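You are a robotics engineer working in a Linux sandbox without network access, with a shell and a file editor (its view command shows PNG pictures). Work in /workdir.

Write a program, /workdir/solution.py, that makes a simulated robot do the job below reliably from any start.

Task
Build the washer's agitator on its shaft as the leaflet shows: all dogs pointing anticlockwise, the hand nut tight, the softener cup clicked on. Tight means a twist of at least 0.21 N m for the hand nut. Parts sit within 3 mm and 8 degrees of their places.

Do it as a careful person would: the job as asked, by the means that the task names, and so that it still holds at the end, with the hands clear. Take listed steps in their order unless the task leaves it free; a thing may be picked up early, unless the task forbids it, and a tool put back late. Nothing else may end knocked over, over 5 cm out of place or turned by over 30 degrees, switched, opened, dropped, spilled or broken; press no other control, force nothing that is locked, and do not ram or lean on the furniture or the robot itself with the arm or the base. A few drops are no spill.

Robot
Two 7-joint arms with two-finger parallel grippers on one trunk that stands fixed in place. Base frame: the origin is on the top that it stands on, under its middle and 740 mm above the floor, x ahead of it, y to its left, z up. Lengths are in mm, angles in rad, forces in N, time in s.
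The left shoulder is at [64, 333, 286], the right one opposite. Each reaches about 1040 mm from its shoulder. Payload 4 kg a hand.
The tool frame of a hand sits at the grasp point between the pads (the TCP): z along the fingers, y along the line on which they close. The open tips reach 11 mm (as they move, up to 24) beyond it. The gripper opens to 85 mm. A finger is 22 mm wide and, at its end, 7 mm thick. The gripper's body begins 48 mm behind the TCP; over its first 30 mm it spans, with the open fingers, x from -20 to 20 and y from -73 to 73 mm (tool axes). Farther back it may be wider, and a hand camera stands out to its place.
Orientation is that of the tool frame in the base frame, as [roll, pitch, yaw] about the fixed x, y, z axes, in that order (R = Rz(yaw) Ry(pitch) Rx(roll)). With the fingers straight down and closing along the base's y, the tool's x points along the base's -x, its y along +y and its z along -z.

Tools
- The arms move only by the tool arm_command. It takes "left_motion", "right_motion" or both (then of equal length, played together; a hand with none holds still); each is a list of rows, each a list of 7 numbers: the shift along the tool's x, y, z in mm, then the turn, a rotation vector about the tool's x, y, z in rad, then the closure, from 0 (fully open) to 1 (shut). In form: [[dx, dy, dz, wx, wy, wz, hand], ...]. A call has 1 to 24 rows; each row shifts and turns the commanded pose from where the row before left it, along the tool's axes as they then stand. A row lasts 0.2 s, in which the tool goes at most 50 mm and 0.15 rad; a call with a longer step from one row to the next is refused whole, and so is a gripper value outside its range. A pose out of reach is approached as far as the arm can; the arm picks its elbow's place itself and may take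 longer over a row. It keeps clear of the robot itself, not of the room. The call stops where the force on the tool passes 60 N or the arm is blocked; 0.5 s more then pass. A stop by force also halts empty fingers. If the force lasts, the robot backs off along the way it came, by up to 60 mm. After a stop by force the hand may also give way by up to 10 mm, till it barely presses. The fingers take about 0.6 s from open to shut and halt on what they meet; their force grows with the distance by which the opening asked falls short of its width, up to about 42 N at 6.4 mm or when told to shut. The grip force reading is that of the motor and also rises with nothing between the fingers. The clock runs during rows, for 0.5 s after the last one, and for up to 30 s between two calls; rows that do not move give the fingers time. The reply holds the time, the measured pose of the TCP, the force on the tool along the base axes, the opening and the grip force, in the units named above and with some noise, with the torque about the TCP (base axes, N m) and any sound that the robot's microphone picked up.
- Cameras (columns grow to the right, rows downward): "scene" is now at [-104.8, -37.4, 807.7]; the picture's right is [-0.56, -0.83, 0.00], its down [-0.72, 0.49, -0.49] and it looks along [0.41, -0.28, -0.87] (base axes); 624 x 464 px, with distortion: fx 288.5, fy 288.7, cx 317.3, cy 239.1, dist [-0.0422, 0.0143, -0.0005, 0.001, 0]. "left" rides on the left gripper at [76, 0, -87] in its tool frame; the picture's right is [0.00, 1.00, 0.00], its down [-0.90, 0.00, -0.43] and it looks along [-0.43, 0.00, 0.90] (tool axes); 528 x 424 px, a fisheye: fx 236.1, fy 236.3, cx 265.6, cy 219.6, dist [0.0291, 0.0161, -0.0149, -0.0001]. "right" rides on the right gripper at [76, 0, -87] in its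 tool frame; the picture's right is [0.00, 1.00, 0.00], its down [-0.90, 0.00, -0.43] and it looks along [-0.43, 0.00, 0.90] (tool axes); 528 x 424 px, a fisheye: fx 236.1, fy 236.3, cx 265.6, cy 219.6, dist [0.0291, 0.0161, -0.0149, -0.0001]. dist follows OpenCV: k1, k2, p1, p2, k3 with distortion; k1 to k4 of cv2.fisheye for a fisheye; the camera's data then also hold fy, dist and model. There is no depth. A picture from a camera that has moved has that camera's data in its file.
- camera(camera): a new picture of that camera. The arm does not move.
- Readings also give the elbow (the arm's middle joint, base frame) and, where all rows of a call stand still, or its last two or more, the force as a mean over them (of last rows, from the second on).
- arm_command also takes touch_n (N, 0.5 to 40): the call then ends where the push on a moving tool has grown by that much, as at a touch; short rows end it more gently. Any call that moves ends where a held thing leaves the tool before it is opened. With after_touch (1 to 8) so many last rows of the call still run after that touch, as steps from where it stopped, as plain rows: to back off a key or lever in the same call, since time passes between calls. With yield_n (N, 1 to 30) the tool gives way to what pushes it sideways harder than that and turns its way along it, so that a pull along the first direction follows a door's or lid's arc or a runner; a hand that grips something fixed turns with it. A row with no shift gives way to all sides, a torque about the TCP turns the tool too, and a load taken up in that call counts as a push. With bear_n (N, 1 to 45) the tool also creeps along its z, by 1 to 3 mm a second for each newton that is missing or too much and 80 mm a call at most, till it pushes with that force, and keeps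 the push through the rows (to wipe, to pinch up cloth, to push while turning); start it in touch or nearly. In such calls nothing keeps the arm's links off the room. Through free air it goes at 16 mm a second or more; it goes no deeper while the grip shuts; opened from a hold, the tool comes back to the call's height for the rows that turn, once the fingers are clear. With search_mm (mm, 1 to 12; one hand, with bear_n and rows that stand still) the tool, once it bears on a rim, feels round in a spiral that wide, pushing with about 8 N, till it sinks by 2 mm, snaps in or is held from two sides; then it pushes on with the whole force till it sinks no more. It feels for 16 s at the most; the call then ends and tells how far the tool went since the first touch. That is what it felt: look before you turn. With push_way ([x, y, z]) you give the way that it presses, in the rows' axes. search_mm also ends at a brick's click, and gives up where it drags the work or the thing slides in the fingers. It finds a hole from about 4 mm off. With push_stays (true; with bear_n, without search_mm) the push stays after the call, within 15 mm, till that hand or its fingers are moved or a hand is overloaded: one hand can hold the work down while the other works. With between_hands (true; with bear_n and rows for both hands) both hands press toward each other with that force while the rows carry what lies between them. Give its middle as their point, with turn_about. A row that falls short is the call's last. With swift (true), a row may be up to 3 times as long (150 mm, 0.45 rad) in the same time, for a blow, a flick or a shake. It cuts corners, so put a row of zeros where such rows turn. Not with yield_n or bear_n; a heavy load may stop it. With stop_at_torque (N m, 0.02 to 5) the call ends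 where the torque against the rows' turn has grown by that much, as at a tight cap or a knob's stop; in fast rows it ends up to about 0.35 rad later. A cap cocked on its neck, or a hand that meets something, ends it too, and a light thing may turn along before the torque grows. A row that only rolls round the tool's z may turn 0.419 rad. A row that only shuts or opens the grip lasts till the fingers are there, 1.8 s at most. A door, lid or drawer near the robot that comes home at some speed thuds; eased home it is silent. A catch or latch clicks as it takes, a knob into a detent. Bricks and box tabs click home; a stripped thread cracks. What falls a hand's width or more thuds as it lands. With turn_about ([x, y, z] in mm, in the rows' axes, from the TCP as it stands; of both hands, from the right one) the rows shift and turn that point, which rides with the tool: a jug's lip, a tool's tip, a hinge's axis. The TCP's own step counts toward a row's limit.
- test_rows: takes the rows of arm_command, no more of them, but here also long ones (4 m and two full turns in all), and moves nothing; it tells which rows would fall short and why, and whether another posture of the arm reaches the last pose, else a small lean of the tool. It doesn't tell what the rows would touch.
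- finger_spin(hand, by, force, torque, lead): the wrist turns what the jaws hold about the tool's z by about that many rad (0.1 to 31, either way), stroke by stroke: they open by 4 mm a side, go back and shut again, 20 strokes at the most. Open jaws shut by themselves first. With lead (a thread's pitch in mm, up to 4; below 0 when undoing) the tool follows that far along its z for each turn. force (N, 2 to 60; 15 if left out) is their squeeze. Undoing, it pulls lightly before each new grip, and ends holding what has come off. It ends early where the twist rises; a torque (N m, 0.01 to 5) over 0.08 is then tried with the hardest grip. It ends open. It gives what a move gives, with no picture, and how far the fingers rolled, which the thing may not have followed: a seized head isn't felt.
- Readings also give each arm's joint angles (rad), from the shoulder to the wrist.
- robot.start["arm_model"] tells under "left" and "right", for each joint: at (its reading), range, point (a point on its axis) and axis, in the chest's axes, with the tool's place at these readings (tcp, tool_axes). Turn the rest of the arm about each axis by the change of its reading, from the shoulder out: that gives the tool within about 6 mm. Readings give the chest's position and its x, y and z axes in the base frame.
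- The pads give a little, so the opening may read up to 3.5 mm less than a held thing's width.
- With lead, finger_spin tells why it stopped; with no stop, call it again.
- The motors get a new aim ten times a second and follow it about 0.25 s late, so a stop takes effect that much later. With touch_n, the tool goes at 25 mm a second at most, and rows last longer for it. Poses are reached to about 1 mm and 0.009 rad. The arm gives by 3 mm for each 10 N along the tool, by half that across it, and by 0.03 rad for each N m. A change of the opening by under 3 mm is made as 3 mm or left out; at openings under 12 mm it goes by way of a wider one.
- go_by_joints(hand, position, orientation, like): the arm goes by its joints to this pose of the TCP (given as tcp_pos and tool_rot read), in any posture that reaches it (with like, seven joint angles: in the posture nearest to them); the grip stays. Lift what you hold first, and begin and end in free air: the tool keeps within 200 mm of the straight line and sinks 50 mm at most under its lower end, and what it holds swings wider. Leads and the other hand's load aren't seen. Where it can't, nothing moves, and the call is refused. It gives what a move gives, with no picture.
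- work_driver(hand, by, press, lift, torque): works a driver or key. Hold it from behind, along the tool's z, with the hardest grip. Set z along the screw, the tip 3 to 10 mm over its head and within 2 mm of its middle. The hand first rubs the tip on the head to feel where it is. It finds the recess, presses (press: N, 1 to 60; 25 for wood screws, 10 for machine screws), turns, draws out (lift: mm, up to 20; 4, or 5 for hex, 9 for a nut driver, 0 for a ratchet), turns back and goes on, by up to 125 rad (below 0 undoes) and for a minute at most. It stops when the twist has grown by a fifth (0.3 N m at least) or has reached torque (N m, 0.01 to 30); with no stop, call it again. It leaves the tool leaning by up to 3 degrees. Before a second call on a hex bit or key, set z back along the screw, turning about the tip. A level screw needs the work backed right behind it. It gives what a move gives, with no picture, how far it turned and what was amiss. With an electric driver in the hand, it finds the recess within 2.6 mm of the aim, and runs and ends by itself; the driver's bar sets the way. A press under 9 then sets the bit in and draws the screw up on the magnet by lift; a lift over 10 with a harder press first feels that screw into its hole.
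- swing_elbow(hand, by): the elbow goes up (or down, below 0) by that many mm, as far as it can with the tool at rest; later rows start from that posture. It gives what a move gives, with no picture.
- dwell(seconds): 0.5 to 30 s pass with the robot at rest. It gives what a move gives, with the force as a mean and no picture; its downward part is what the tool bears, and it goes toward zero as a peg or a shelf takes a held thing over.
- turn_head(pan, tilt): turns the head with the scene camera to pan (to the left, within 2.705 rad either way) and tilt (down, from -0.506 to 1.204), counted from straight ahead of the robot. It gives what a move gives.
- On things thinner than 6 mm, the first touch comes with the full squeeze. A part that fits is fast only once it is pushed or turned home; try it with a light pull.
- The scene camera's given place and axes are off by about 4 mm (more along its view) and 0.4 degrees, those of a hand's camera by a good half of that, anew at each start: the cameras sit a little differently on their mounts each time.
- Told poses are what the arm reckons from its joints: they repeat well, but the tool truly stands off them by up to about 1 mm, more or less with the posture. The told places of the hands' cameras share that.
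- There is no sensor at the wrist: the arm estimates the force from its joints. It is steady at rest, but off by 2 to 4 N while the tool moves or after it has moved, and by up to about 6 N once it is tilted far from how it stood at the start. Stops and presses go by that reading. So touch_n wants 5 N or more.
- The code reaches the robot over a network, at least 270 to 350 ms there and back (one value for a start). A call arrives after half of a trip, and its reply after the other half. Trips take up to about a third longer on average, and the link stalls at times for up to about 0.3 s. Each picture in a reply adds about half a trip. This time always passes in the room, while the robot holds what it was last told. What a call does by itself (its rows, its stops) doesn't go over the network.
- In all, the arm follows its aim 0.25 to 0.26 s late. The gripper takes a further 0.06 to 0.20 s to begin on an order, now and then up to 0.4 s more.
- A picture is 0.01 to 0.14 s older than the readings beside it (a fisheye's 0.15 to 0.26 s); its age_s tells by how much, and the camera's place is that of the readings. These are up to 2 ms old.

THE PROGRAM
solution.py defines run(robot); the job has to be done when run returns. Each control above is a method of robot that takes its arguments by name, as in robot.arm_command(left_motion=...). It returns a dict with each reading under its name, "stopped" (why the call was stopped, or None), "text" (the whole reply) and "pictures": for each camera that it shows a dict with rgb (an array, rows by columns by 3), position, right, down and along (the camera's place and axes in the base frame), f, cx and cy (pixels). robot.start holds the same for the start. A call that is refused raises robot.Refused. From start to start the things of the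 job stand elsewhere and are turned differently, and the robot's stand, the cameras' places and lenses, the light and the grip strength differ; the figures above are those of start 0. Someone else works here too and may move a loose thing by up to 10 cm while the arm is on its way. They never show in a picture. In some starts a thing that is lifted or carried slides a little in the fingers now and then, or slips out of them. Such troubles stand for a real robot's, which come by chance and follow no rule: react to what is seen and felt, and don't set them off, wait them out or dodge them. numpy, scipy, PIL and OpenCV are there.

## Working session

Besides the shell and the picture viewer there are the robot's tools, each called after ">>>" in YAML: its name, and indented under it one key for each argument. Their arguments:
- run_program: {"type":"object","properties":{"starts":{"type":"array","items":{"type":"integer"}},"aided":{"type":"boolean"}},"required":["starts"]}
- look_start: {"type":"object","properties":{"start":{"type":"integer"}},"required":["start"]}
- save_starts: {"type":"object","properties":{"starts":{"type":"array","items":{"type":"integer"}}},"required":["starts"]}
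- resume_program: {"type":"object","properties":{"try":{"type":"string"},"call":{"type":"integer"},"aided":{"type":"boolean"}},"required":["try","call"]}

Start 0 reads:
t: 0.0
left_tcp_pos: [374.1, -41.6, 451.5]
left_tool_rot: [3.142, 0.0, -3.141]
left_contact_force: [0.0, 0.0, 0.0]
left_moment: [0.0, 0.0, 0.0]
left_grip_width: 85.3
left_grasp_force: 0.0
left_joint angles: [0.892, 0.463, 0.056, 0.791, -0.026, 1.89, 2.292]
left_elbow: [181.9, 187.0, 662.0]
right_tcp_pos: [397.2, -475.9, 375.6]
right_tool_rot: [-3.14, 0.0, -3.14]
right_contact_force: [0.0, 0.0, 0.0]
right_moment: [0.0, 0.0, 0.0]
right_grip_width: 85.3
right_grasp_force: 0.1
right_joint angles: [0.232, 0.14, 0.761, 1.52, -0.094, 1.518, -2.611]
right_elbow: [123.0, -322.0, 702.0]
chest position: [0.0, -0.1, 285.8]
chest axes: [[1.0, 0.0, 0.0], [0.0, 1.0, 0.0], [0.0, 0.0, 1.0]]
head pan, tilt: [-0.595, 1.056]
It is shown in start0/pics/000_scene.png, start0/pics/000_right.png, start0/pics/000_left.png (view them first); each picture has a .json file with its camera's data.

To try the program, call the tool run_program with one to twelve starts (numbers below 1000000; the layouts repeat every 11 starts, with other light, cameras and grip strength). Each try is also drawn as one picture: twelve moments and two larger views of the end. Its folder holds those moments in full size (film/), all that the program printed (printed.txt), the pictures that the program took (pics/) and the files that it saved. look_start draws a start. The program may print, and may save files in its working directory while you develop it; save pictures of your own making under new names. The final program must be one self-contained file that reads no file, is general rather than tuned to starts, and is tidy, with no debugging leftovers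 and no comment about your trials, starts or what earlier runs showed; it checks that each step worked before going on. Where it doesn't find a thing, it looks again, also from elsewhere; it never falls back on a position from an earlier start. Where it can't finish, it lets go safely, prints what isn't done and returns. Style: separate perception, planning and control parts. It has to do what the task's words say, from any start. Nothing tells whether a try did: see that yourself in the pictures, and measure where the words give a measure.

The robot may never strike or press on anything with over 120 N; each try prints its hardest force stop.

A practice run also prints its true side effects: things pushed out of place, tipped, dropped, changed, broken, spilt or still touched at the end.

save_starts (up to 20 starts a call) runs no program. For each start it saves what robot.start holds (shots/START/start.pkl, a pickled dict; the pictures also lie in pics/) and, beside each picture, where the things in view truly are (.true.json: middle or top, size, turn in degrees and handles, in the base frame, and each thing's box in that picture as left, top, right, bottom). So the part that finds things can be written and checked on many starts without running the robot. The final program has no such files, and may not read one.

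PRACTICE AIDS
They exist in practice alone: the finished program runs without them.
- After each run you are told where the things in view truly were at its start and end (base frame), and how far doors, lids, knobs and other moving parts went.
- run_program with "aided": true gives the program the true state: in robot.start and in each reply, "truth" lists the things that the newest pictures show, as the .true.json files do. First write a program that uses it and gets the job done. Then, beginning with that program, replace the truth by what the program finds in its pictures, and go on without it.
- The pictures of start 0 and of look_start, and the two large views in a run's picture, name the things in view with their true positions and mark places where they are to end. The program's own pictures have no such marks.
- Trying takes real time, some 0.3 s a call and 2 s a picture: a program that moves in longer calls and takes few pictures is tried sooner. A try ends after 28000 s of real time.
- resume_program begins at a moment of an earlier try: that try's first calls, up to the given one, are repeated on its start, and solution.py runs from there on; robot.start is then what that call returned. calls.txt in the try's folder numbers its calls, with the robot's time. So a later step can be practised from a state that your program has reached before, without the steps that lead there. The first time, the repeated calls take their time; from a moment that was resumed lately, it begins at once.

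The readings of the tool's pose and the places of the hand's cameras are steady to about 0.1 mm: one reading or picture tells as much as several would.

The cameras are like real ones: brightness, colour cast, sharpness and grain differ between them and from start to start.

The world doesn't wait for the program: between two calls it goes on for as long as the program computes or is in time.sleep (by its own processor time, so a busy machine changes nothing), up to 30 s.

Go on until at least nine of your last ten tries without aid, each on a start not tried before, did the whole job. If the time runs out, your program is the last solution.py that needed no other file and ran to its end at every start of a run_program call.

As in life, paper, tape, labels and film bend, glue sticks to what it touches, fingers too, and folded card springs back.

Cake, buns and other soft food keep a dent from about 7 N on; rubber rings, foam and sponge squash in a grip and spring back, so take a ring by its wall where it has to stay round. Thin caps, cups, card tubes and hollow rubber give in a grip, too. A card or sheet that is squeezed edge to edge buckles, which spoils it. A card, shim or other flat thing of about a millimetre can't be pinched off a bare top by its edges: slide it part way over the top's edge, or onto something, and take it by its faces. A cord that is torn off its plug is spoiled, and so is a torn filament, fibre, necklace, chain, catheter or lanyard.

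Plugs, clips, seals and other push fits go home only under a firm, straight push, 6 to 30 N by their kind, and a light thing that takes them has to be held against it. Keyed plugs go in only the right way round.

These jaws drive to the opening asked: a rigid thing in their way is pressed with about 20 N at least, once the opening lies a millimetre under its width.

```bash
cd /workdir; ls -laR . | head -50; cat start0/pics/*.json; nproc; free -g; python3 -c "import cv2, scipy, numpy; print(cv2.__version__, scipy.__version__, numpy.__version__)"; pip list 2>/dev/null
```

```text
.:
total 16
drwxr-xr-x  4 agent agent 4096 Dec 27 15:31 .
drwxr-xr-x 22 root  root  4096 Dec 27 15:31 ..
drwxr-xr-x  2 agent agent 4096 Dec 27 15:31 pics
drwxr-xr-x  3 agent agent 4096 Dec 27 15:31 start0

./pics:
total 8
drwxr-xr-x 2 agent agent 4096 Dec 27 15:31 .
drwxr-xr-x 4 agent agent 4096 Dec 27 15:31 ..

./start0:
total 12
drwxr-xr-x 3 agent agent 4096 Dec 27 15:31 .
drwxr-xr-x 4 agent agent 4096 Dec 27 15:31 ..
drwxr-xr-x 2 agent agent 4096 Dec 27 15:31 pics

./start0/pics:
total 904
drwxr-xr-x 2 agent agent   4096 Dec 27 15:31 .
drwxr-xr-x 3 agent agent   4096 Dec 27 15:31 ..
-rw-r--r-- 1 agent agent    267 Jan  1  1970 000_left.json
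-rw-r--r-- 1 agent agent 251546 Jan  1  1970 000_left.png
-rw-r--r-- 1 agent agent    272 Jan  1  1970 000_right.json
-rw-r--r-- 1 agent agent 281273 Jan  1  1970 000_right.png
-rw-r--r-- 1 agent agent    274 Jan  1  1970 000_scene.json
-rw-r--r-- 1 agent agent 364757 Jan  1  1970 000_scene.png
{"position": [297.4, -41.2, 538.9], "right": [-0.0001, 1.0, 0.001], "down": [0.9029, -0.0003, 0.4298], "along": [0.4298, 0.0009, -0.9029], "f": 236.1, "cx": 265.6, "cy": 219.6, "fy": 236.3, "dist": [0.0291, 0.0161, -0.0149, -0.0001], "model": "fisheye", "age_s": 0.2}{"position": [322.7, -475.7, 463.2], "right": [-0.0012, 1.0, -0.0015], "down": [0.9029, 0.0017, 0.4301], "along": [0.4301, -0.0008, -0.9029], "f": 236.1, "cx": 265.6, "cy": 219.6, "fy": 236.3, "dist": [0.0291, 0.0161, -0.0149, -0.0001], "model": "fisheye", "age_s": 0.246}{"position": [-104.8, -37.4, 807.7], "right": [-0.5605, -0.8282, 0.0], "down": [-0.7207, 0.4877, -0.4926], "along": [0.408, -0.2761, -0.8702], "f": 288.5, "cx": 317.3, "cy": 239.1, "fy": 288.7, "dist": [-0.0422, 0.0143, -0.0005, 0.001, 0], "model": "radial", "age_s": 0.031}2
               total        used        free      shared  buff/cache   available
Mem:               3           0           3           0           0           3
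Swap:              0           0           0
4.12.0 1.16.1 2.3.5
```

View /workdir/start0/pics/000_scene.png

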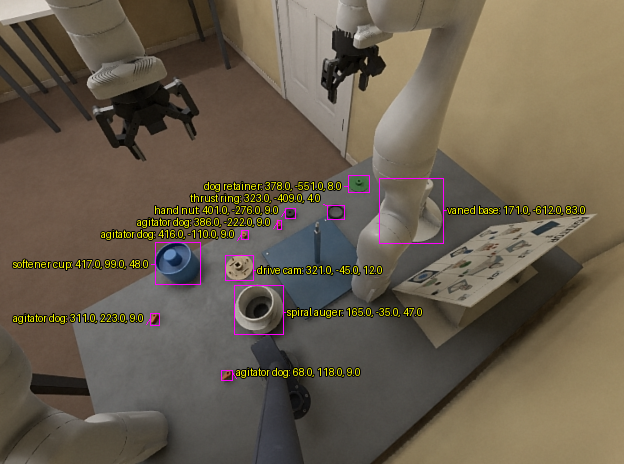

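View /workdir/start0/pics/000_right.png

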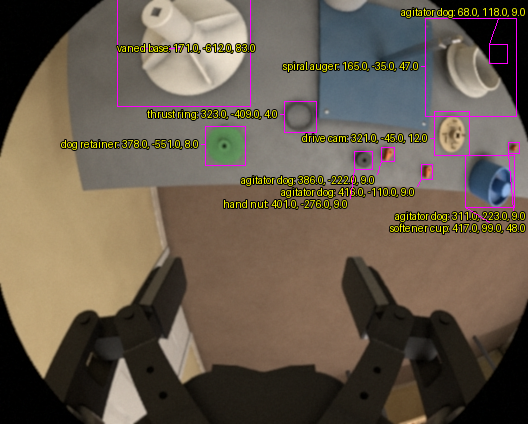

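View /workdir/start0/pics/000_left.png

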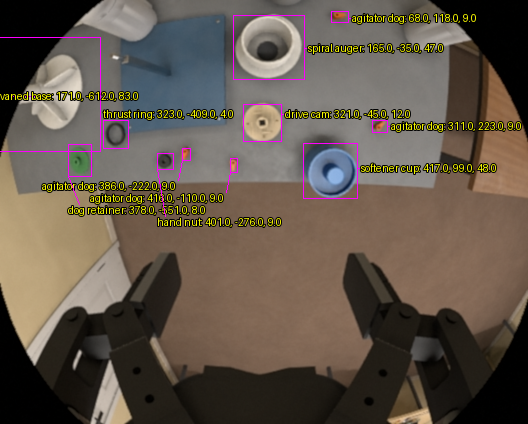

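>>> save_starts:
  starts: [0,1,2,3,4,5,6,7,8,9,10]

```text
shots/0: start.pkl, pics/000_scene.true.json, pics/000_right.true.json, pics/000_left.true.json
shots/1: start.pkl, pics/000_scene.true.json, pics/000_right.true.json, pics/000_left.true.json
shots/2: start.pkl, pics/000_scene.true.json, pics/000_right.true.json, pics/000_left.true.json
shots/3: start.pkl, pics/000_scene.true.json, pics/000_right.true.json, pics/000_left.true.json
shots/4: start.pkl, pics/000_scene.true.json, pics/000_right.true.json, pics/000_left.true.json
shots/5: start.pkl, pics/000_scene.true.json, pics/000_right.true.json, pics/000_left.true.json
shots/6: start.pkl, pics/000_scene.true.json, pics/000_right.true.json, pics/000_left.true.json
shots/7: start.pkl, pics/000_scene.true.json, pics/000_right.true.json, pics/000_left.true.json
shots/8: start.pkl, pics/000_scene.true.json, pics/000_right.true.json, pics/000_left.true.json
shots/9: start.pkl, pics/000_scene.true.json, pics/000_right.true.json, pics/000_left.true.json
shots/10: start.pkl, pics/000_scene.true.json, pics/000_right.true.json, pics/000_left.true.json
```

>>> look_start:
  start: 1

```text
t: 0.0
left_tcp_pos: [459.1, -24.5, 410.8]
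left_tool_rot: [-3.142, 0.0, -3.141]
left_contact_force: [0.0, 0.0, 0.0]
left_moment: [0.0, 0.0, 0.0]
left_grip_width: 85.2
left_grasp_force: 0.1
left_joint angles: [0.705, 0.581, -0.047, 0.726, 0.028, 1.836, 2.405]
left_elbow: [238.9, 185.0, 638.0]
right_tcp_pos: [327.3, -322.4, 405.1]
right_tool_rot: [-3.14, 0.0, -3.138]
right_contact_force: [0.0, 0.0, 0.0]
right_moment: [0.0, 0.0, 0.0]
right_grip_width: 85.2
right_grasp_force: 0.1
right_joint angles: [1.808, -0.578, 0.967, 1.672, 0.482, 1.799, 2.335]
right_elbow: [120.9, -547.1, 641.1]
chest position: [0.1, -0.0, 285.7]
chest axes: [[1.0, -0.0002, 0.0], [0.0002, 1.0, 0.0], [0.0, 0.0, 1.0]]
head pan, tilt: [-0.515, 1.173]
pictures: runs/002_start1/pics/000_scene.png, runs/002_start1/pics/000_right.png, runs/002_start1/pics/000_left.png
```

```bash
cd /workdir; cat shots/0/pics/000_scene.true.json; echo; python3 -c "
import pickle
d=pickle.load(open('shots/0/start.pkl','rb'))
for k,v in d.items():
    if k=='pictures':
        for c,p in v.items(): print(c,{a:(b.shape if a=='rgb' else b) for a,b in p.items()})
    else: print(k,':',repr(v))
"
```

```text
{"time_s": 0.0, "things": [{"name": "vaned base", "centre": [171.0, -612.0, 83.0], "size": [207.0, 207.0, 165.0], "yaw": 70.0, "tilt": 0, "foot_top_z": [0.0, 165.0], "box": [379, 178, 443, 243]}, {"name": "thrust ring", "centre": [323.0, -409.0, 4.0], "size": [58.0, 58.0, 8.0], "yaw": 33.0, "tilt": 0, "foot_top_z": [0.0, 8.0], "box": [327, 205, 344, 219]}, {"name": "spiral auger", "centre": [165.0, -35.0, 47.0], "size": [128.0, 128.0, 94.0], "yaw": 94.0, "tilt": 0, "foot_top_z": [0.0, 94.0], "box": [234, 285, 283, 334]}, {"name": "drive cam", "centre": [321.0, -45.0, 12.0], "size": [82.0, 82.0, 24.0], "yaw": 97.0, "tilt": 0, "foot_top_z": [0.0, 25.0], "box": [225, 255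, 253, 280]}, {"name": "agitator dog", "centre": [68.0, 118.0, 9.0], "size": [13.0, 28.0, 18.0], "yaw": 15.0, "tilt": 0, "foot_top_z": [0.0, 18.0], "box": [221, 370, 232, 380]}, {"name": "agitator dog", "centre": [386.0, -222.0, 9.0], "size": [13.0, 28.0, 18.0], "yaw": -106.0, "tilt": 0, "foot_top_z": [0.0, 18.0], "box": [277, 220, 281, 229]}, {"name": "agitator dog", "centre": [311.0, 223.0, 9.0], "size": [13.0, 28.0, 18.0], "yaw": 51.0, "tilt": 0, "foot_top_z": [0.0, 18.0], "box": [150, 313, 159, 325]}, {"name": "agitator dog", "centre": [416.0, -110.0, 9.0], "size": [13.0, 28.0, 18.0], "yaw": -92.0, "tilt": 0, "foot_top_z": [0.0, 18.0], "box": [241, 230, 248, 239]}, {"name": "dog retainer", "centre": [378.0, -551.0, 8.0], "size": [76.0, 76.0, 16.0], "yaw": -159.0, "tilt": 0, "foot_top_z": [0.0, 16.0], "box": [348, 175, 369, 192]}, {"name": "hand nut", "centre": [401.0, -276.0, 9.0], "size": [32.0, 32.0, 17.0], "yaw": -53.0, "tilt": 0, "foot_top_z": [0.0, 17.0], "box": [285, 208, 295, 218]}, {"name": "softener cup", "centre": [417.0, 99.0, 48.0], "size": [102.0, 102.0, 97.0], "yaw": 148.0, "tilt": 0, "foot_top_z": [0.0, 97.0], "box": [155, 242, 200, 284]}]}
stopped : None
text : 't: 0.0\nleft_tcp_pos: [374.1, -41.6, 451.5]\nleft_tool_rot: [3.142, 0.0, -3.141]\nleft_contact_force: [0.0, 0.0, 0.0]\nleft_moment: [0.0, 0.0, 0.0]\nleft_grip_width: 85.3\nleft_grasp_force: 0.0\nleft_joint angles: [0.892, 0.463, 0.056, 0.791, -0.026, 1.89, 2.292]\nleft_elbow: [181.9, 187.0, 662.0]\nright_tcp_pos: [397.2, -475.9, 375.6]\nright_tool_rot: [-3.14, 0.0, -3.14]\nright_contact_force: [0.0, 0.0, 0.0]\nright_moment: [0.0, 0.0, 0.0]\nright_grip_width: 85.3\nright_grasp_force: 0.1\nright_joint angles: [0.232, 0.14, 0.761, 1.52, -0.094, 1.518, -2.611]\nright_elbow: [123.0, -322.0, 702.0]\nchest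 position: [0.0, -0.1, 285.8]\nchest axes: [[1.0, 0.0, 0.0], [0.0, 1.0, 0.0], [0.0, 0.0, 1.0]]\nhead pan, tilt: [-0.595, 1.056]'
t : 0.0
left_tcp_pos : [374.1, -41.6, 451.5]
left_tool_rot : [3.142, 0.0, -3.141]
left_contact_force : [0.0, 0.0, 0.0]
left_moment : [0.0, 0.0, 0.0]
left_grip_width : 85.3
left_grasp_force : 0.0
left_joint angles : [0.892, 0.463, 0.056, 0.791, -0.026, 1.89, 2.292]
left_elbow : [181.9, 187.0, 662.0]
right_tcp_pos : [397.2, -475.9, 375.6]
right_tool_rot : [-3.14, 0.0, -3.14]
right_contact_force : [0.0, 0.0, 0.0]
right_moment : [0.0, 0.0, 0.0]
right_grip_width : 85.3
right_grasp_force : 0.1
right_joint angles : [0.232, 0.14, 0.761, 1.52, -0.094, 1.518, -2.611]
right_elbow : [123.0, -322.0, 702.0]
chest position : [0.0, -0.1, 285.8]
chest axes : [[1.0, 0.0, 0.0], [0.0, 1.0, 0.0], [0.0, 0.0, 1.0]]
head pan, tilt : [-0.595, 1.056]
scene {'position': array([-104.8,  -37.4,  807.7]), 'right': array([-0.5605, -0.8282,  0.    ]), 'down': array([-0.7207,  0.4877, -0.4926]), 'along': array([ 0.408 , -0.2761, -0.8702]), 'f': 288.5, 'cx': 317.3, 'cy': 239.1, 'fy': 288.7, 'dist': array([-0.0422,  0.0143, -0.0005,  0.001 ,  0.    ]), 'model': 'radial', 'age_s': 0.031, 'rgb': (464, 624, 3)}
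right {'position': array([ 322.7, -475.7,  463.2]), 'right': array([-0.0012,  1.    , -0.0015]), 'down': array([0.9029, 0.0017, 0.4301]), 'along': array([ 4.301e-01, -8.000e-04, -9.029e-01]), 'f': 236.1, 'cx': 265.6, 'cy': 219.6, 'fy': 236.3, 'dist': array([ 0.0291,  0.0161, -0.0149, -0.0001]), 'model': 'fisheye', 'age_s': 0.246, 'rgb': (424, 528, 3)}
left {'position': array([297.4, -41.2, 538.9]), 'right': array([-1.e-04,  1.e+00,  1.e-03]), 'down': array([ 9.029e-01, -3.000e-04,  4.298e-01]), 'along': array([ 4.298e-01,  9.000e-04, -9.029e-01]), 'f': 236.1, 'cx': 265.6, 'cy': 219.6, 'fy': 236.3, 'dist': array([ 0.0291,  0.0161, -0.0149, -0.0001]), 'model': 'fisheye', 'age_s': 0.2, 'rgb': (424, 528, 3)}
arm_model : {'left': {'at': [0.89186, 0.46181, 0.05603, 0.78976, -0.02618, 1.89054, 2.29144], 'range': [[-3.05433, 3.05433], [-2.19911, 2.19911], [-3.05433, 3.05433], [0.03491, 2.53073], [-3.05433, 3.05433], [-2.04204, 2.04204], [-3.05433, 3.05433]], 'point': [[60.0, 330.0, -128.3], [64.2, 333.4, 0.0], [128.0, 264.4, 188.4], [182.1, 187.2, 376.6], [308.0, 34.3, 441.9], [374.2, -41.4, 475.2], [374.0, -41.5, 307.7]], 'axis': [[0.0, 0.0, -1.0], [0.7783, 0.6279, 0.0], [0.2798, -0.3468, 0.8952], [0.7456, 0.6659, 0.0249], [0.6265, -0.7132, 0.3143], [0.7513, 0.6599, 0.0], [-0.0001, 0.0, -1.0]], 'slides': [False, False, False, False, False, False, False], 'tcp': [374.0, -41.5, 165.7], 'tool_axes': [[-1.0, -0.0001, 0.0001], [-0.0001, 1.0, 0.0], [-0.0001, 0.0, -1.0]]}, 'right': {'at': [0.23265, 0.13945, 0.76131, 1.52088, -0.0939, 1.51844, -2.61189], 'range': [[-3.05433, 3.05433], [-2.19911, 2.19911], [-3.05433, 3.05433], [0.03491, 2.53073], [-3.05433, 3.05433], [-2.04204, 2.04204], [-3.05433, 3.05433]], 'point': [[60.0, -330.0, -128.3], [61.2, -335.2, 0.0], [91.2, -334.7, 208.4],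 [122.8, -322.4, 416.1], [305.7, -421.9, 404.8], [397.1, -475.1, 399.4], [397.2, -475.4, 232.0]], 'axis': [[0.0, 0.0, 1.0], [-0.2306, 0.973, 0.0], [-0.1352, -0.0321, -0.9903], [0.4978, 0.862, -0.0959], [-0.8624, 0.5037, 0.0511], [0.5043, 0.8636, -0.0022], [-0.0001, 0.0026, 1.0]], 'slides': [False, False, False, False, False, False, False], 'tcp': [397.3, -475.8, 89.9], 'tool_axes': [[-1.0, -0.0012, -0.0001], [-0.0012, 1.0, -0.0026], [0.0001, -0.0026, -1.0]]}}
```

```bash
cd /workdir; mkdir -p tmp; python3 -c "
import pickle,cv2,numpy as np
ims=[]
for s in range(11):
    d=pickle.load(open(f'shots/{s}/start.pkl','rb'))
    im=d['pictures']['scene']['rgb'][:,:,::-1].copy()
    cv2.putText(im,str(s),(10,30),0,1,(0,0,255),2)
    ims.append(im)
ims.append(ims[0]*0)
cv2.imwrite('tmp/a.png',np.vstack([np.hstack(ims[0:3]),np.hstack(ims[3:6])]))
cv2.imwrite('tmp/b.png',np.vstack([np.hstack(ims[6:9]),np.hstack(ims[9:12])]))
"
```

```text
(no output)
```

View /workdir/tmp/a.png

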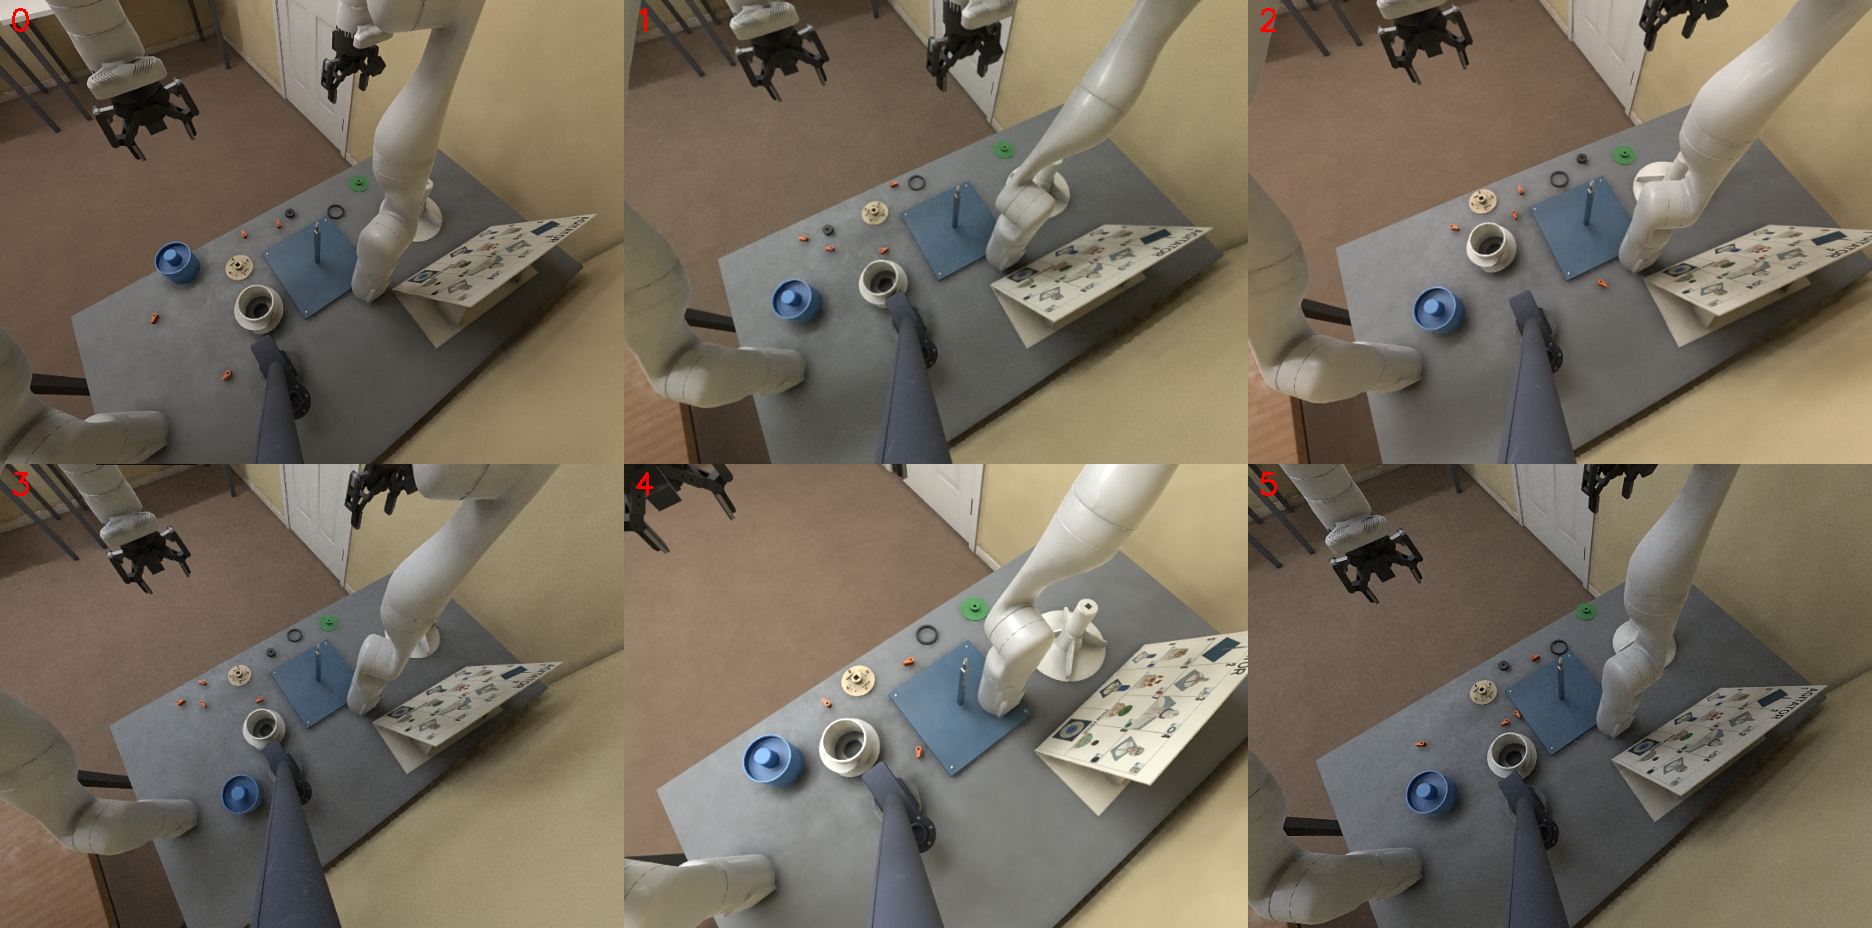

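View /workdir/tmp/b.png

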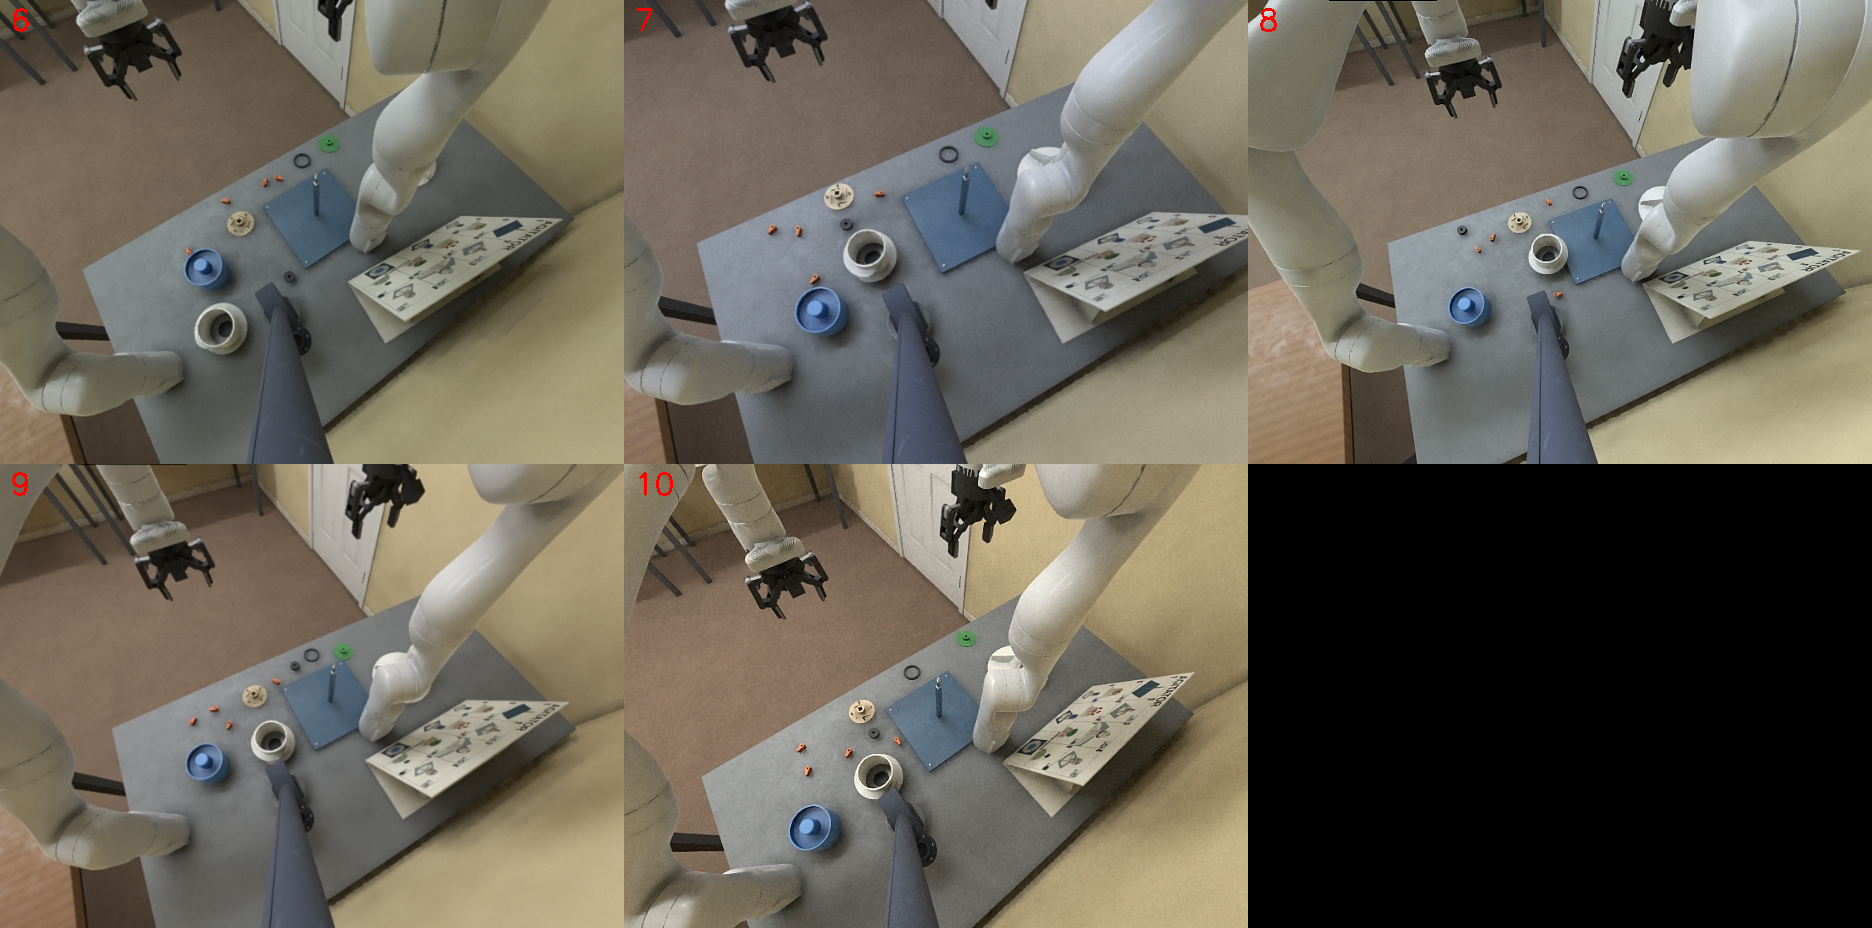

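```bash
cd /workdir; python3 -c "
import json,pickle
for s in range(11):
    T={}
    for c in ['scene','left','right']:
        for t in json.load(open(f'shots/{s}/pics/000_{c}.true.json'))['things']:
            T[(t['name'],tuple(t['centre']))]=t
    d=pickle.load(open(f'shots/{s}/start.pkl','rb'))
    print('START',s, d['left_tcp_pos'], d['right_tcp_pos'], d['pictures']['scene']['position'], d['pictures']['scene']['f'], d['pictures']['left']['f'],d['pictures']['right']['f'], d['arm_model']['right']['point'][0], d['chest position'])
    print('   ', d['left_joint angles'], d['right_joint angles'])
    for k,t in sorted(T.items()): print('  ',t['name'],t['centre'],t['size'],t['yaw'],t['tilt'],{a:b for a,b in t.items() if a not in ('name','centre','size','yaw','tilt','box','foot_top_z')})
"
```

```text
START 0 [374.1, -41.6, 451.5] [397.2, -475.9, 375.6] [-104.8  -37.4  807.7] 288.5 236.1 236.1 [60.0, -330.0, -128.3] [0.0, -0.1, 285.8]
    [0.892, 0.463, 0.056, 0.791, -0.026, 1.89, 2.292] [0.232, 0.14, 0.761, 1.52, -0.094, 1.518, -2.611]
   agitator dog [68.0, 118.0, 9.0] [13.0, 28.0, 18.0] 15.0 0 {}
   agitator dog [311.0, 223.0, 9.0] [13.0, 28.0, 18.0] 51.0 0 {}
   agitator dog [386.0, -222.0, 9.0] [13.0, 28.0, 18.0] -106.0 0 {}
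   agitator dog [416.0, -110.0, 9.0] [13.0, 28.0, 18.0] -92.0 0 {}
   dog retainer [378.0, -551.0, 8.0] [76.0, 76.0, 16.0] -159.0 0 {}
   drive cam [321.0, -45.0, 12.0] [82.0, 82.0, 24.0] 97.0 0 {}
   hand nut [401.0, -276.0, 9.0] [32.0, 32.0, 17.0] -53.0 0 {}
   softener cup [417.0, 99.0, 48.0] [102.0, 102.0, 97.0] 148.0 0 {}
   spiral auger [165.0, -35.0, 47.0] [128.0, 128.0, 94.0] 94.0 0 {}
   thrust ring [323.0, -409.0, 4.0] [58.0, 58.0, 8.0] 33.0 0 {}
   vaned base [171.0, -612.0, 83.0] [207.0, 207.0, 165.0] 70.0 0 {}
START 1 [459.1, -24.5, 410.8] [327.3, -322.4, 405.1] [-109.2  -28.7  800.3] 286.5 236.1 236.1 [60.0, -330.0, -128.3] [0.1, -0.0, 285.7]
    [0.705, 0.581, -0.047, 0.726, 0.028, 1.836, 2.405] [1.808, -0.578, 0.967, 1.672, 0.482, 1.799, 2.335]
   agitator dog [234.0, -29.0, 9.0] [13.0, 28.0, 18.0] 180.0 0 {}
   agitator dog [318.0, 114.0, 9.0] [13.0, 28.0, 18.0] -21.0 0 {}
   agitator dog [388.0, 173.0, 9.0] [13.0, 28.0, 18.0] -22.0 0 {}
   agitator dog [430.0, -154.0, 9.0] [13.0, 28.0, 18.0] 163.0 0 {}
   dog retainer [379.0, -556.0, 8.0] [76.0, 76.0, 16.0] 21.0 0 {}
   drive cam [366.0, -56.0, 12.0] [82.0, 82.0, 24.0] -138.0 0 {}
   hand nut [379.0, 95.0, 9.0] [32.0, 32.0, 17.0] -67.0 0 {}
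   softener cup [201.0, 236.0, 48.0] [102.0, 102.0, 97.0] -74.0 0 {}
   spiral auger [136.0, 12.0, 47.0] [128.0, 128.0, 94.0] 93.0 0 {}
   thrust ring [404.0, -223.0, 4.0] [58.0, 58.0, 8.0] 0.0 0 {}
   vaned base [187.0, -560.0, 83.0] [207.0, 207.0, 165.0] 75.0 0 {}
START 2 [457.8, -43.6, 401.6] [341.1, -485.7, 401.9] [-107.8  -26.1  800.3] 304.3 236.1 236.1 [60.0, -330.0, -128.3] [0.0, -0.3, 285.8]
    [0.702, 0.618, -0.134, 0.693, 0.08, 1.833, 2.351] [-0.405, 0.014, 0.106, 1.541, -0.002, 1.587, -2.628]
   agitator dog [25.0, -208.0, 9.0] [13.0, 28.0, 18.0] 118.0 0 {}
   agitator dog [317.0, -77.0, 9.0] [13.0, 28.0, 18.0] 88.0 0 {}
   agitator dog [358.0, 93.0, 9.0] [13.0, 28.0, 18.0] 139.0 0 {}
   agitator dog [390.0, -124.0, 9.0] [13.0, 28.0, 18.0] -91.0 0 {}
   dog retainer [367.0, -478.0, 8.0] [76.0, 76.0, 16.0] -154.0 0 {}
   drive cam [407.0, -9.0, 12.0] [82.0, 82.0, 24.0] 87.0 0 {}
   hand nut [411.0, -346.0, 9.0] [32.0, 32.0, 17.0] -134.0 0 {}
   softener cup [140.0, 195.0, 48.0] [102.0, 102.0, 97.0] 142.0 0 {}
   spiral auger [242.0, 17.0, 47.0] [128.0, 128.0, 94.0] 91.0 0 {}
   thrust ring [377.0, -250.0, 4.0] [58.0, 58.0, 8.0] 72.0 0 {}
   vaned base [196.0, -531.0, 83.0] [207.0, 207.0, 165.0] -179.0 0 {}
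START 3 [459.7, -3.6, 375.7] [295.3, -455.1, 443.3] [-113.1  -31.3  798.8] 250.8 236.1 236.1 [60.0, -330.0, -128.3] [-0.1, 0.1, 285.9]
    [0.67, 0.518, -0.045, 0.944, 0.023, 1.679, 2.435] [-0.991, -0.101, -0.422, 1.508, -0.044, 1.73, -2.573]
   agitator dog [249.0, -42.0, 9.0] [13.0, 28.0, 18.0] 9.0 0 {}
   agitator dog [341.0, 123.0, 9.0] [13.0, 28.0, 18.0] 106.0 0 {}
   agitator dog [392.0, 185.0, 9.0] [13.0, 28.0, 18.0] -180.0 0 {}
   agitator dog [420.0, 94.0, 9.0] [13.0, 28.0, 18.0] -39.0 0 {}
   dog retainer [387.0, -425.0, 8.0] [76.0, 76.0, 16.0] 17.0 0 {}
   drive cam [375.0, -30.0, 12.0] [82.0, 82.0, 24.0] -21.0 0 {}
   hand nut [390.0, -169.0, 9.0] [32.0, 32.0, 17.0] -172.0 0 {}
   softener cup [8.0, 138.0, 48.0] [102.0, 102.0, 97.0] 0.0 0 {}
   spiral auger [143.0, -9.0, 47.0] [128.0, 128.0, 94.0] 75.0 0 {}
   thrust ring [410.0, -284.0, 4.0] [58.0, 58.0, 8.0] 130.0 0 {}
   vaned base [165.0, -662.0, 83.0] [207.0, 207.0, 165.0] 125.0 0 {}
START 4 [376.5, -4.5, 466.4] [316.6, -333.4, 448.4] [-114.9  -33.7  798.8] 349.3 236.1 236.1 [60.0, -330.0, -128.3] [-0.1, 0.2, 285.9]
    [0.775, 0.401, -0.072, 0.84, 0.03, 1.902, 2.309] [1.412, -0.358, 0.922, 1.545, 0.291, 1.81, 2.69]
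   agitator dog [-93.0, 27.0, 9.0] [13.0, 28.0, 18.0] -16.0 0 {}
   agitator dog [63.0, -100.0, 9.0] [13.0, 28.0, 18.0] 55.0 0 {}
   agitator dog [265.0, -215.0, 9.0] [13.0, 28.0, 18.0] -9.0 0 {}
   agitator dog [298.0, 6.0, 9.0] [13.0, 28.0, 18.0] -74.0 0 {}
   dog retainer [292.0, -452.0, 8.0] [76.0, 76.0, 16.0] -13.0 0 {}
   drive cam [303.0, -87.0, 12.0] [82.0, 82.0, 24.0] 97.0 0 {}
   hand nut [133.0, -418.0, 9.0] [32.0, 32.0, 17.0] -68.0 0 {}
   softener cup [233.0, 166.0, 48.0] [102.0, 102.0, 97.0] 179.0 0 {}
   spiral auger [161.0, 14.0, 47.0] [128.0, 128.0, 94.0] 72.0 0 {}
   thrust ring [305.0, -302.0, 4.0] [58.0, 58.0, 8.0] -108.0 0 {}
   vaned base [65.0, -567.0, 83.0] [207.0, 207.0, 165.0] 93.0 0 {}
START 5 [459.2, -26.3, 375.9] [368.5, -507.5, 420.6] [-110.4  -35.9  799.7] 294.6 236.1 236.1 [60.0, -330.0, -128.3] [-0.1, 0.0, 285.8]
    [0.714, 0.562, -0.028, 0.873, 0.016, 1.709, 2.407] [-0.03, 0.099, 0.571, 1.403, -0.054, 1.655, -2.548]
   agitator dog [233.0, -72.0, 9.0] [13.0, 28.0, 18.0] 1.0 0 {}
   agitator dog [234.0, -115.0, 9.0] [13.0, 28.0, 18.0] 99.0 0 {}
   agitator dog [320.0, 158.0, 9.0] [13.0, 28.0, 18.0] -22.0 0 {}
   agitator dog [368.0, -268.0, 9.0] [13.0, 28.0, 18.0] 170.0 0 {}
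   dog retainer [428.0, -520.0, 8.0] [76.0, 76.0, 16.0] 14.0 0 {}
   drive cam [361.0, -70.0, 12.0] [82.0, 82.0, 24.0] -74.0 0 {}
   hand nut [402.0, -169.0, 9.0] [32.0, 32.0, 17.0] -39.0 0 {}
   softener cup [165.0, 180.0, 48.0] [102.0, 102.0, 97.0] -9.0 0 {}
   spiral auger [130.0, -38.0, 47.0] [128.0, 128.0, 94.0] 87.0 0 {}
   thrust ring [360.0, -354.0, 4.0] [58.0, 58.0, 8.0] 2.0 0 {}
   vaned base [205.0, -593.0, 83.0] [207.0, 207.0, 165.0] -146.0 0 {}
START 6 [458.1, -41.9, 407.5] [261.4, -378.4, 497.5] [-113.8  -32.3  798.8] 282.0 236.1 236.1 [60.0, -330.0, -128.3] [0.0, -0.1, 285.6]
    [0.702, 0.621, -0.133, 0.668, 0.08, 1.855, 2.353] [-1.168, -0.262, -0.567, 1.41, -0.15, 1.951, -2.583]
   agitator dog [318.0, 133.0, 9.0] [13.0, 28.0, 18.0] -94.0 0 {}
   agitator dog [379.0, -224.0, 9.0] [13.0, 28.0, 18.0] 121.0 0 {}
   agitator dog [393.0, -179.0, 9.0] [13.0, 28.0, 18.0] -138.0 0 {}
   agitator dog [406.0, -39.0, 9.0] [13.0, 28.0, 18.0] -32.0 0 {}
   dog retainer [406.0, -446.0, 8.0] [76.0, 76.0, 16.0] -12.0 0 {}
   drive cam [312.0, -41.0, 12.0] [82.0, 82.0, 24.0] -152.0 0 {}
   hand nut [82.0, -74.0, 9.0] [32.0, 32.0, 17.0] -141.0 0 {}
   softener cup [221.0, 105.0, 48.0] [102.0, 102.0, 97.0] -10.0 0 {}
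   spiral auger [60.0, 146.0, 47.0] [128.0, 128.0, 94.0] 24.0 0 {}
   thrust ring [399.0, -327.0, 4.0] [58.0, 58.0, 8.0] 79.0 0 {}
   vaned base [197.0, -617.0, 83.0] [207.0, 207.0, 165.0] -38.0 0 {}
START 7 [459.4, -17.6, 376.0] [355.6, -410.4, 448.3] [-109.9  -25.7  798.8] 320.2 236.1 236.1 [60.0, -330.0, -128.3] [-0.2, 0.0, 285.7]
    [0.696, 0.545, -0.038, 0.901, 0.019, 1.696, 2.416] [-0.232, -0.009, 0.037, 1.415, 0.002, 1.738, -2.873]
   agitator dog [209.0, 170.0, 9.0] [13.0, 28.0, 18.0] 32.0 0 {}
   agitator dog [355.0, 164.0, 9.0] [13.0, 28.0, 18.0] 73.0 0 {}
   agitator dog [358.0, -75.0, 9.0] [13.0, 28.0, 18.0] -13.0 0 {}
   agitator dog [393.0, 227.0, 9.0] [13.0, 28.0, 18.0] 38.0 0 {}
   dog retainer [396.0, -447.0, 8.0] [76.0, 76.0, 16.0] 124.0 0 {}
   drive cam [408.0, 29.0, 12.0] [82.0, 82.0, 24.0] -17.0 0 {}
   hand nut [314.0, 41.0, 9.0] [32.0, 32.0, 17.0] 133.0 0 {}
   softener cup [114.0, 170.0, 48.0] [102.0, 102.0, 97.0] -19.0 0 {}
   spiral auger [193.0, 15.0, 47.0] [128.0, 128.0, 94.0] 82.0 0 {}
   thrust ring [391.0, -313.0, 4.0] [58.0, 58.0, 8.0] 47.0 0 {}
   vaned base [182.0, -548.0, 83.0] [207.0, 207.0, 165.0] 146.0 0 {}
START 8 [459.0, -17.0, 403.3] [290.4, -356.3, 475.0] [-104.3  -22.5  801.7] 257.0 236.1 236.1 [60.0, -330.0, -128.3] [-0.2, 0.0, 285.8]
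    [0.682, 0.559, -0.072, 0.787, 0.038, 1.796, 2.409] [-1.204, -0.243, -0.728, 1.45, -0.168, 1.869, -2.702]
   agitator dog [68.0, -62.0, 9.0] [13.0, 28.0, 18.0] 179.0 0 {}
   agitator dog [311.0, 136.0, 9.0] [13.0, 28.0, 18.0] -63.0 0 {}
   agitator dog [334.0, 75.0, 9.0] [13.0, 28.0, 18.0] -130.0 0 {}
   agitator dog [396.0, -152.0, 9.0] [13.0, 28.0, 18.0] -62.0 0 {}
   dog retainer [395.0, -461.0, 8.0] [76.0, 76.0, 16.0] -153.0 0 {}
   drive cam [357.0, -29.0, 12.0] [82.0, 82.0, 24.0] 16.0 0 {}
   hand nut [402.0, 168.0, 9.0] [32.0, 32.0, 17.0] 115.0 0 {}
   softener cup [122.0, 194.0, 48.0] [102.0, 102.0, 97.0] 62.0 0 {}
   spiral auger [193.0, -77.0, 47.0] [128.0, 128.0, 94.0] -73.0 0 {}
   thrust ring [394.0, -278.0, 4.0] [58.0, 58.0, 8.0] 162.0 0 {}
   vaned base [206.0, -544.0, 83.0] [207.0, 207.0, 165.0] 99.0 0 {}
START 9 [459.6, -3.7, 376.1] [345.8, -419.0, 455.8] [-106.   -29.4  802.9] 258.7 236.1 236.1 [60.0, -330.0, -128.3] [0.1, 0.0, 285.9]
    [0.675, 0.518, -0.037, 0.944, 0.019, 1.679, 2.436] [-0.283, -0.023, 0.024, 1.405, 0.0, 1.761, -2.834]
   agitator dog [278.0, 79.0, 9.0] [13.0, 28.0, 18.0] 50.0 0 {}
   agitator dog [348.0, 179.0, 9.0] [13.0, 28.0, 18.0] -146.0 0 {}
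   agitator dog [356.0, -121.0, 9.0] [13.0, 28.0, 18.0] -49.0 0 {}
   agitator dog [357.0, 105.0, 9.0] [13.0, 28.0, 18.0] -8.0 0 {}
   dog retainer [357.0, -398.0, 8.0] [76.0, 76.0, 16.0] 16.0 0 {}
   drive cam [340.0, -35.0, 12.0] [82.0, 82.0, 24.0] -62.0 0 {}
   hand nut [381.0, -209.0, 9.0] [32.0, 32.0, 17.0] 174.0 0 {}
   softener cup [180.0, 170.0, 48.0] [102.0, 102.0, 97.0] 15.0 0 {}
   spiral auger [152.0, -24.0, 47.0] [128.0, 128.0, 94.0] 95.0 0 {}
   thrust ring [399.0, -286.0, 4.0] [58.0, 58.0, 8.0] 17.0 0 {}
   vaned base [165.0, -526.0, 83.0] [207.0, 207.0, 165.0] 177.0 0 {}
START 10 [454.6, -67.9, 376.0] [328.9, -432.2, 437.9] [-107.7  -37.8  805.7] 277.9 236.1 236.1 [60.0, -330.0, -128.3] [0.1, -0.1, 285.8]
    [0.73, 0.651, -0.157, 0.721, 0.096, 1.775, 2.307] [-0.621, -0.051, -0.23, 1.487, -0.016, 1.705, -2.759]
   agitator dog [206.0, -101.0, 9.0] [13.0, 28.0, 18.0] 94.0 0 {}
   agitator dog [261.0, 37.0, 9.0] [13.0, 28.0, 18.0] 40.0 0 {}
   agitator dog [282.0, 158.0, 9.0] [13.0, 28.0, 18.0] 56.0 0 {}
   agitator dog [359.0, 147.0, 9.0] [13.0, 28.0, 18.0] 24.0 0 {}
   dog retainer [403.0, -519.0, 8.0] [76.0, 76.0, 16.0] -129.0 0 {}
   drive cam [363.0, -62.0, 12.0] [82.0, 82.0, 24.0] 166.0 0 {}
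   hand nut [272.0, -56.0, 9.0] [32.0, 32.0, 17.0] -70.0 0 {}
   softener cup [121.0, 194.0, 48.0] [102.0, 102.0, 97.0] 163.0 0 {}
   spiral auger [140.0, -3.0, 47.0] [128.0, 128.0, 94.0] 89.0 0 {}
   thrust ring [395.0, -275.0, 4.0] [58.0, 58.0, 8.0] 166.0 0 {}
   vaned base [188.0, -579.0, 83.0] [207.0, 207.0, 165.0] 164.0 0 {}
```

View /workdir/runs/002_start1/pics/000_right.png

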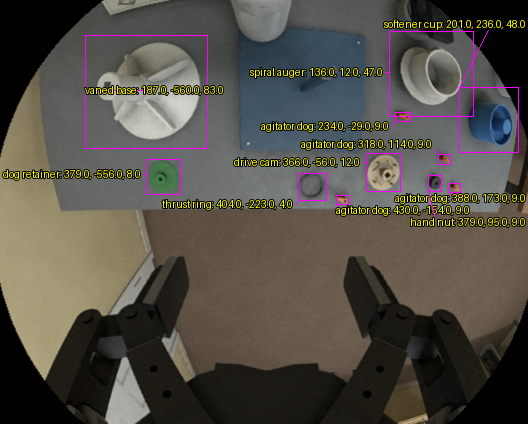

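```bash
cd /workdir; mkdir -p dev; cat > dev/cam.py <<'EOF'
import numpy as np, cv2, json, pickle
from scipy.spatial.transform import Rotation as Rot
class Cam:
    def __init__(s,p,rgb=None):
        s.pos=np.array(p['position'],float)
        R=np.array([p['right'],p['down'],p['along']],float).T
        u,_,vt=np.linalg.svd(R); s.R=u@vt
        s.f=p['f']; s.fy=p.get('fy',p['f']); s.cx=p['cx']; s.cy=p['cy']; s.dist=np.array(p['dist'],float); s.fish=p['model']=='fisheye'
        s.rgb=p.get('rgb') if rgb is None else rgb
    def project(s,P):
        P=np.asarray(P,float); q=(P-s.pos)@s.R
        x,y,z=q[...,0],q[...,1],q[...,2]
        if s.fish:
            r=np.hypot(x,y); th=np.arctan2(r,z); t2=th*th; k=s.dist
            td=th*(1+t2*(k[0]+t2*(k[1]+t2*(k[2]+t2*k[3]))))
            sc=td/np.maximum(r,1e-9); a,b=x*sc,y*sc
        else:
            z=np.maximum(z,1e-6); x=x/z; y=y/z; r2=x*x+y*y; k1,k2,p1,p2,k3=s.dist
            g=1+r2*(k1+r2*(k2+r2*k3)); a=x*g+2*p1*x*y+p2*(r2+2*x*x); b=y*g+p1*(r2+2*y*y)+2*p2*x*y
        return np.stack([s.cx+s.f*a,s.cy+s.fy*b],-1)
    def ray(s,uv):
        uv=np.asarray(uv,float); a=(uv[...,0]-s.cx)/s.f; b=(uv[...,1]-s.cy)/s.fy
        if s.fish:
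            td=np.hypot(a,b); th=td.copy(); k=s.dist
            for _ in range(12):
                t2=th*th; th=td/(1+t2*(k[0]+t2*(k[1]+t2*(k[2]+t2*k[3]))))
            sc=np.sin(th)/np.maximum(td,1e-9); d=np.stack([a*sc,b*sc,np.cos(th)],-1)
        else:
            x,y=a.copy(),b.copy(); k1,k2,p1,p2,k3=s.dist
            for _ in range(12):
                r2=x*x+y*y; g=1+r2*(k1+r2*(k2+r2*k3))
                x,y=(a-2*p1*x*y-p2*(r2+2*x*x))/g,(b-p1*(r2+2*y*y)-2*p2*x*y)/g
            d=np.stack([x,y,np.ones_like(x)],-1); d/=np.linalg.norm(d,axis=-1,keepdims=True)
        return d@s.R.T
    def hit(s,uv,z):
        d=s.ray(uv); t=(z-s.pos[2])/d[...,2]
        return s.pos+d*t[...,None]
    def ortho(s,c,z,half,res):
        n=int(round(2*half/res)); g=(np.arange(n)-(n-1)/2)*res
        X,Y=np.meshgrid(c[0]+g,c[1]-g)
        uv=s.project(np.stack([X,Y,np.full_like(X,z)],-1)).astype(np.float32)
        return cv2.remap(s.rgb,uv[...,0],uv[...,1],cv2.INTER_CUBIC)
def load(png):
    return Cam(json.load(open(png[:-4]+'.json')),cv2.imread(png)[:,:,::-1].copy())
def start(s): return pickle.load(open(f'/workdir/shots/{s}/start.pkl','rb'))
def save(p,rgb): cv2.imwrite(p,np.ascontiguousarray(rgb[:,:,::-1]))
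EOF
cd dev; python3 -c "
from cam import *
ims=[]
for s in range(11):
    c=Cam(start(s)['pictures']['scene'])
    im=c.ortho((100,-200),0,700,2.5)
    for x in range(-400,601,100):
        for y in range(-800,501,100):
            cv2.circle(im,(int((x-100)/2.5+280),int(-(y+200)/2.5+280)),1,(255,0,0) if x and y else (255,255,0),-1)
    cv2.putText(im,str(s),(10,30),0,1,(255,0,0),2)
    ims.append(im)
ims.append(im*0)
save('../tmp/a.png',np.vstack([np.hstack(ims[0:3]),np.hstack(ims[3:6])]))
save('../tmp/b.png',np.vstack([np.hstack(ims[6:9]),np.hstack(ims[9:12])]))
c=Cam(start(4)['pictures']['scene'])
save('../tmp/c.png',cv2.resize(c.rgb[150:350,400:624],None,fx=5,fy=5,interpolation=cv2.INTER_CUBIC))
"
```

```text
(no output)
```

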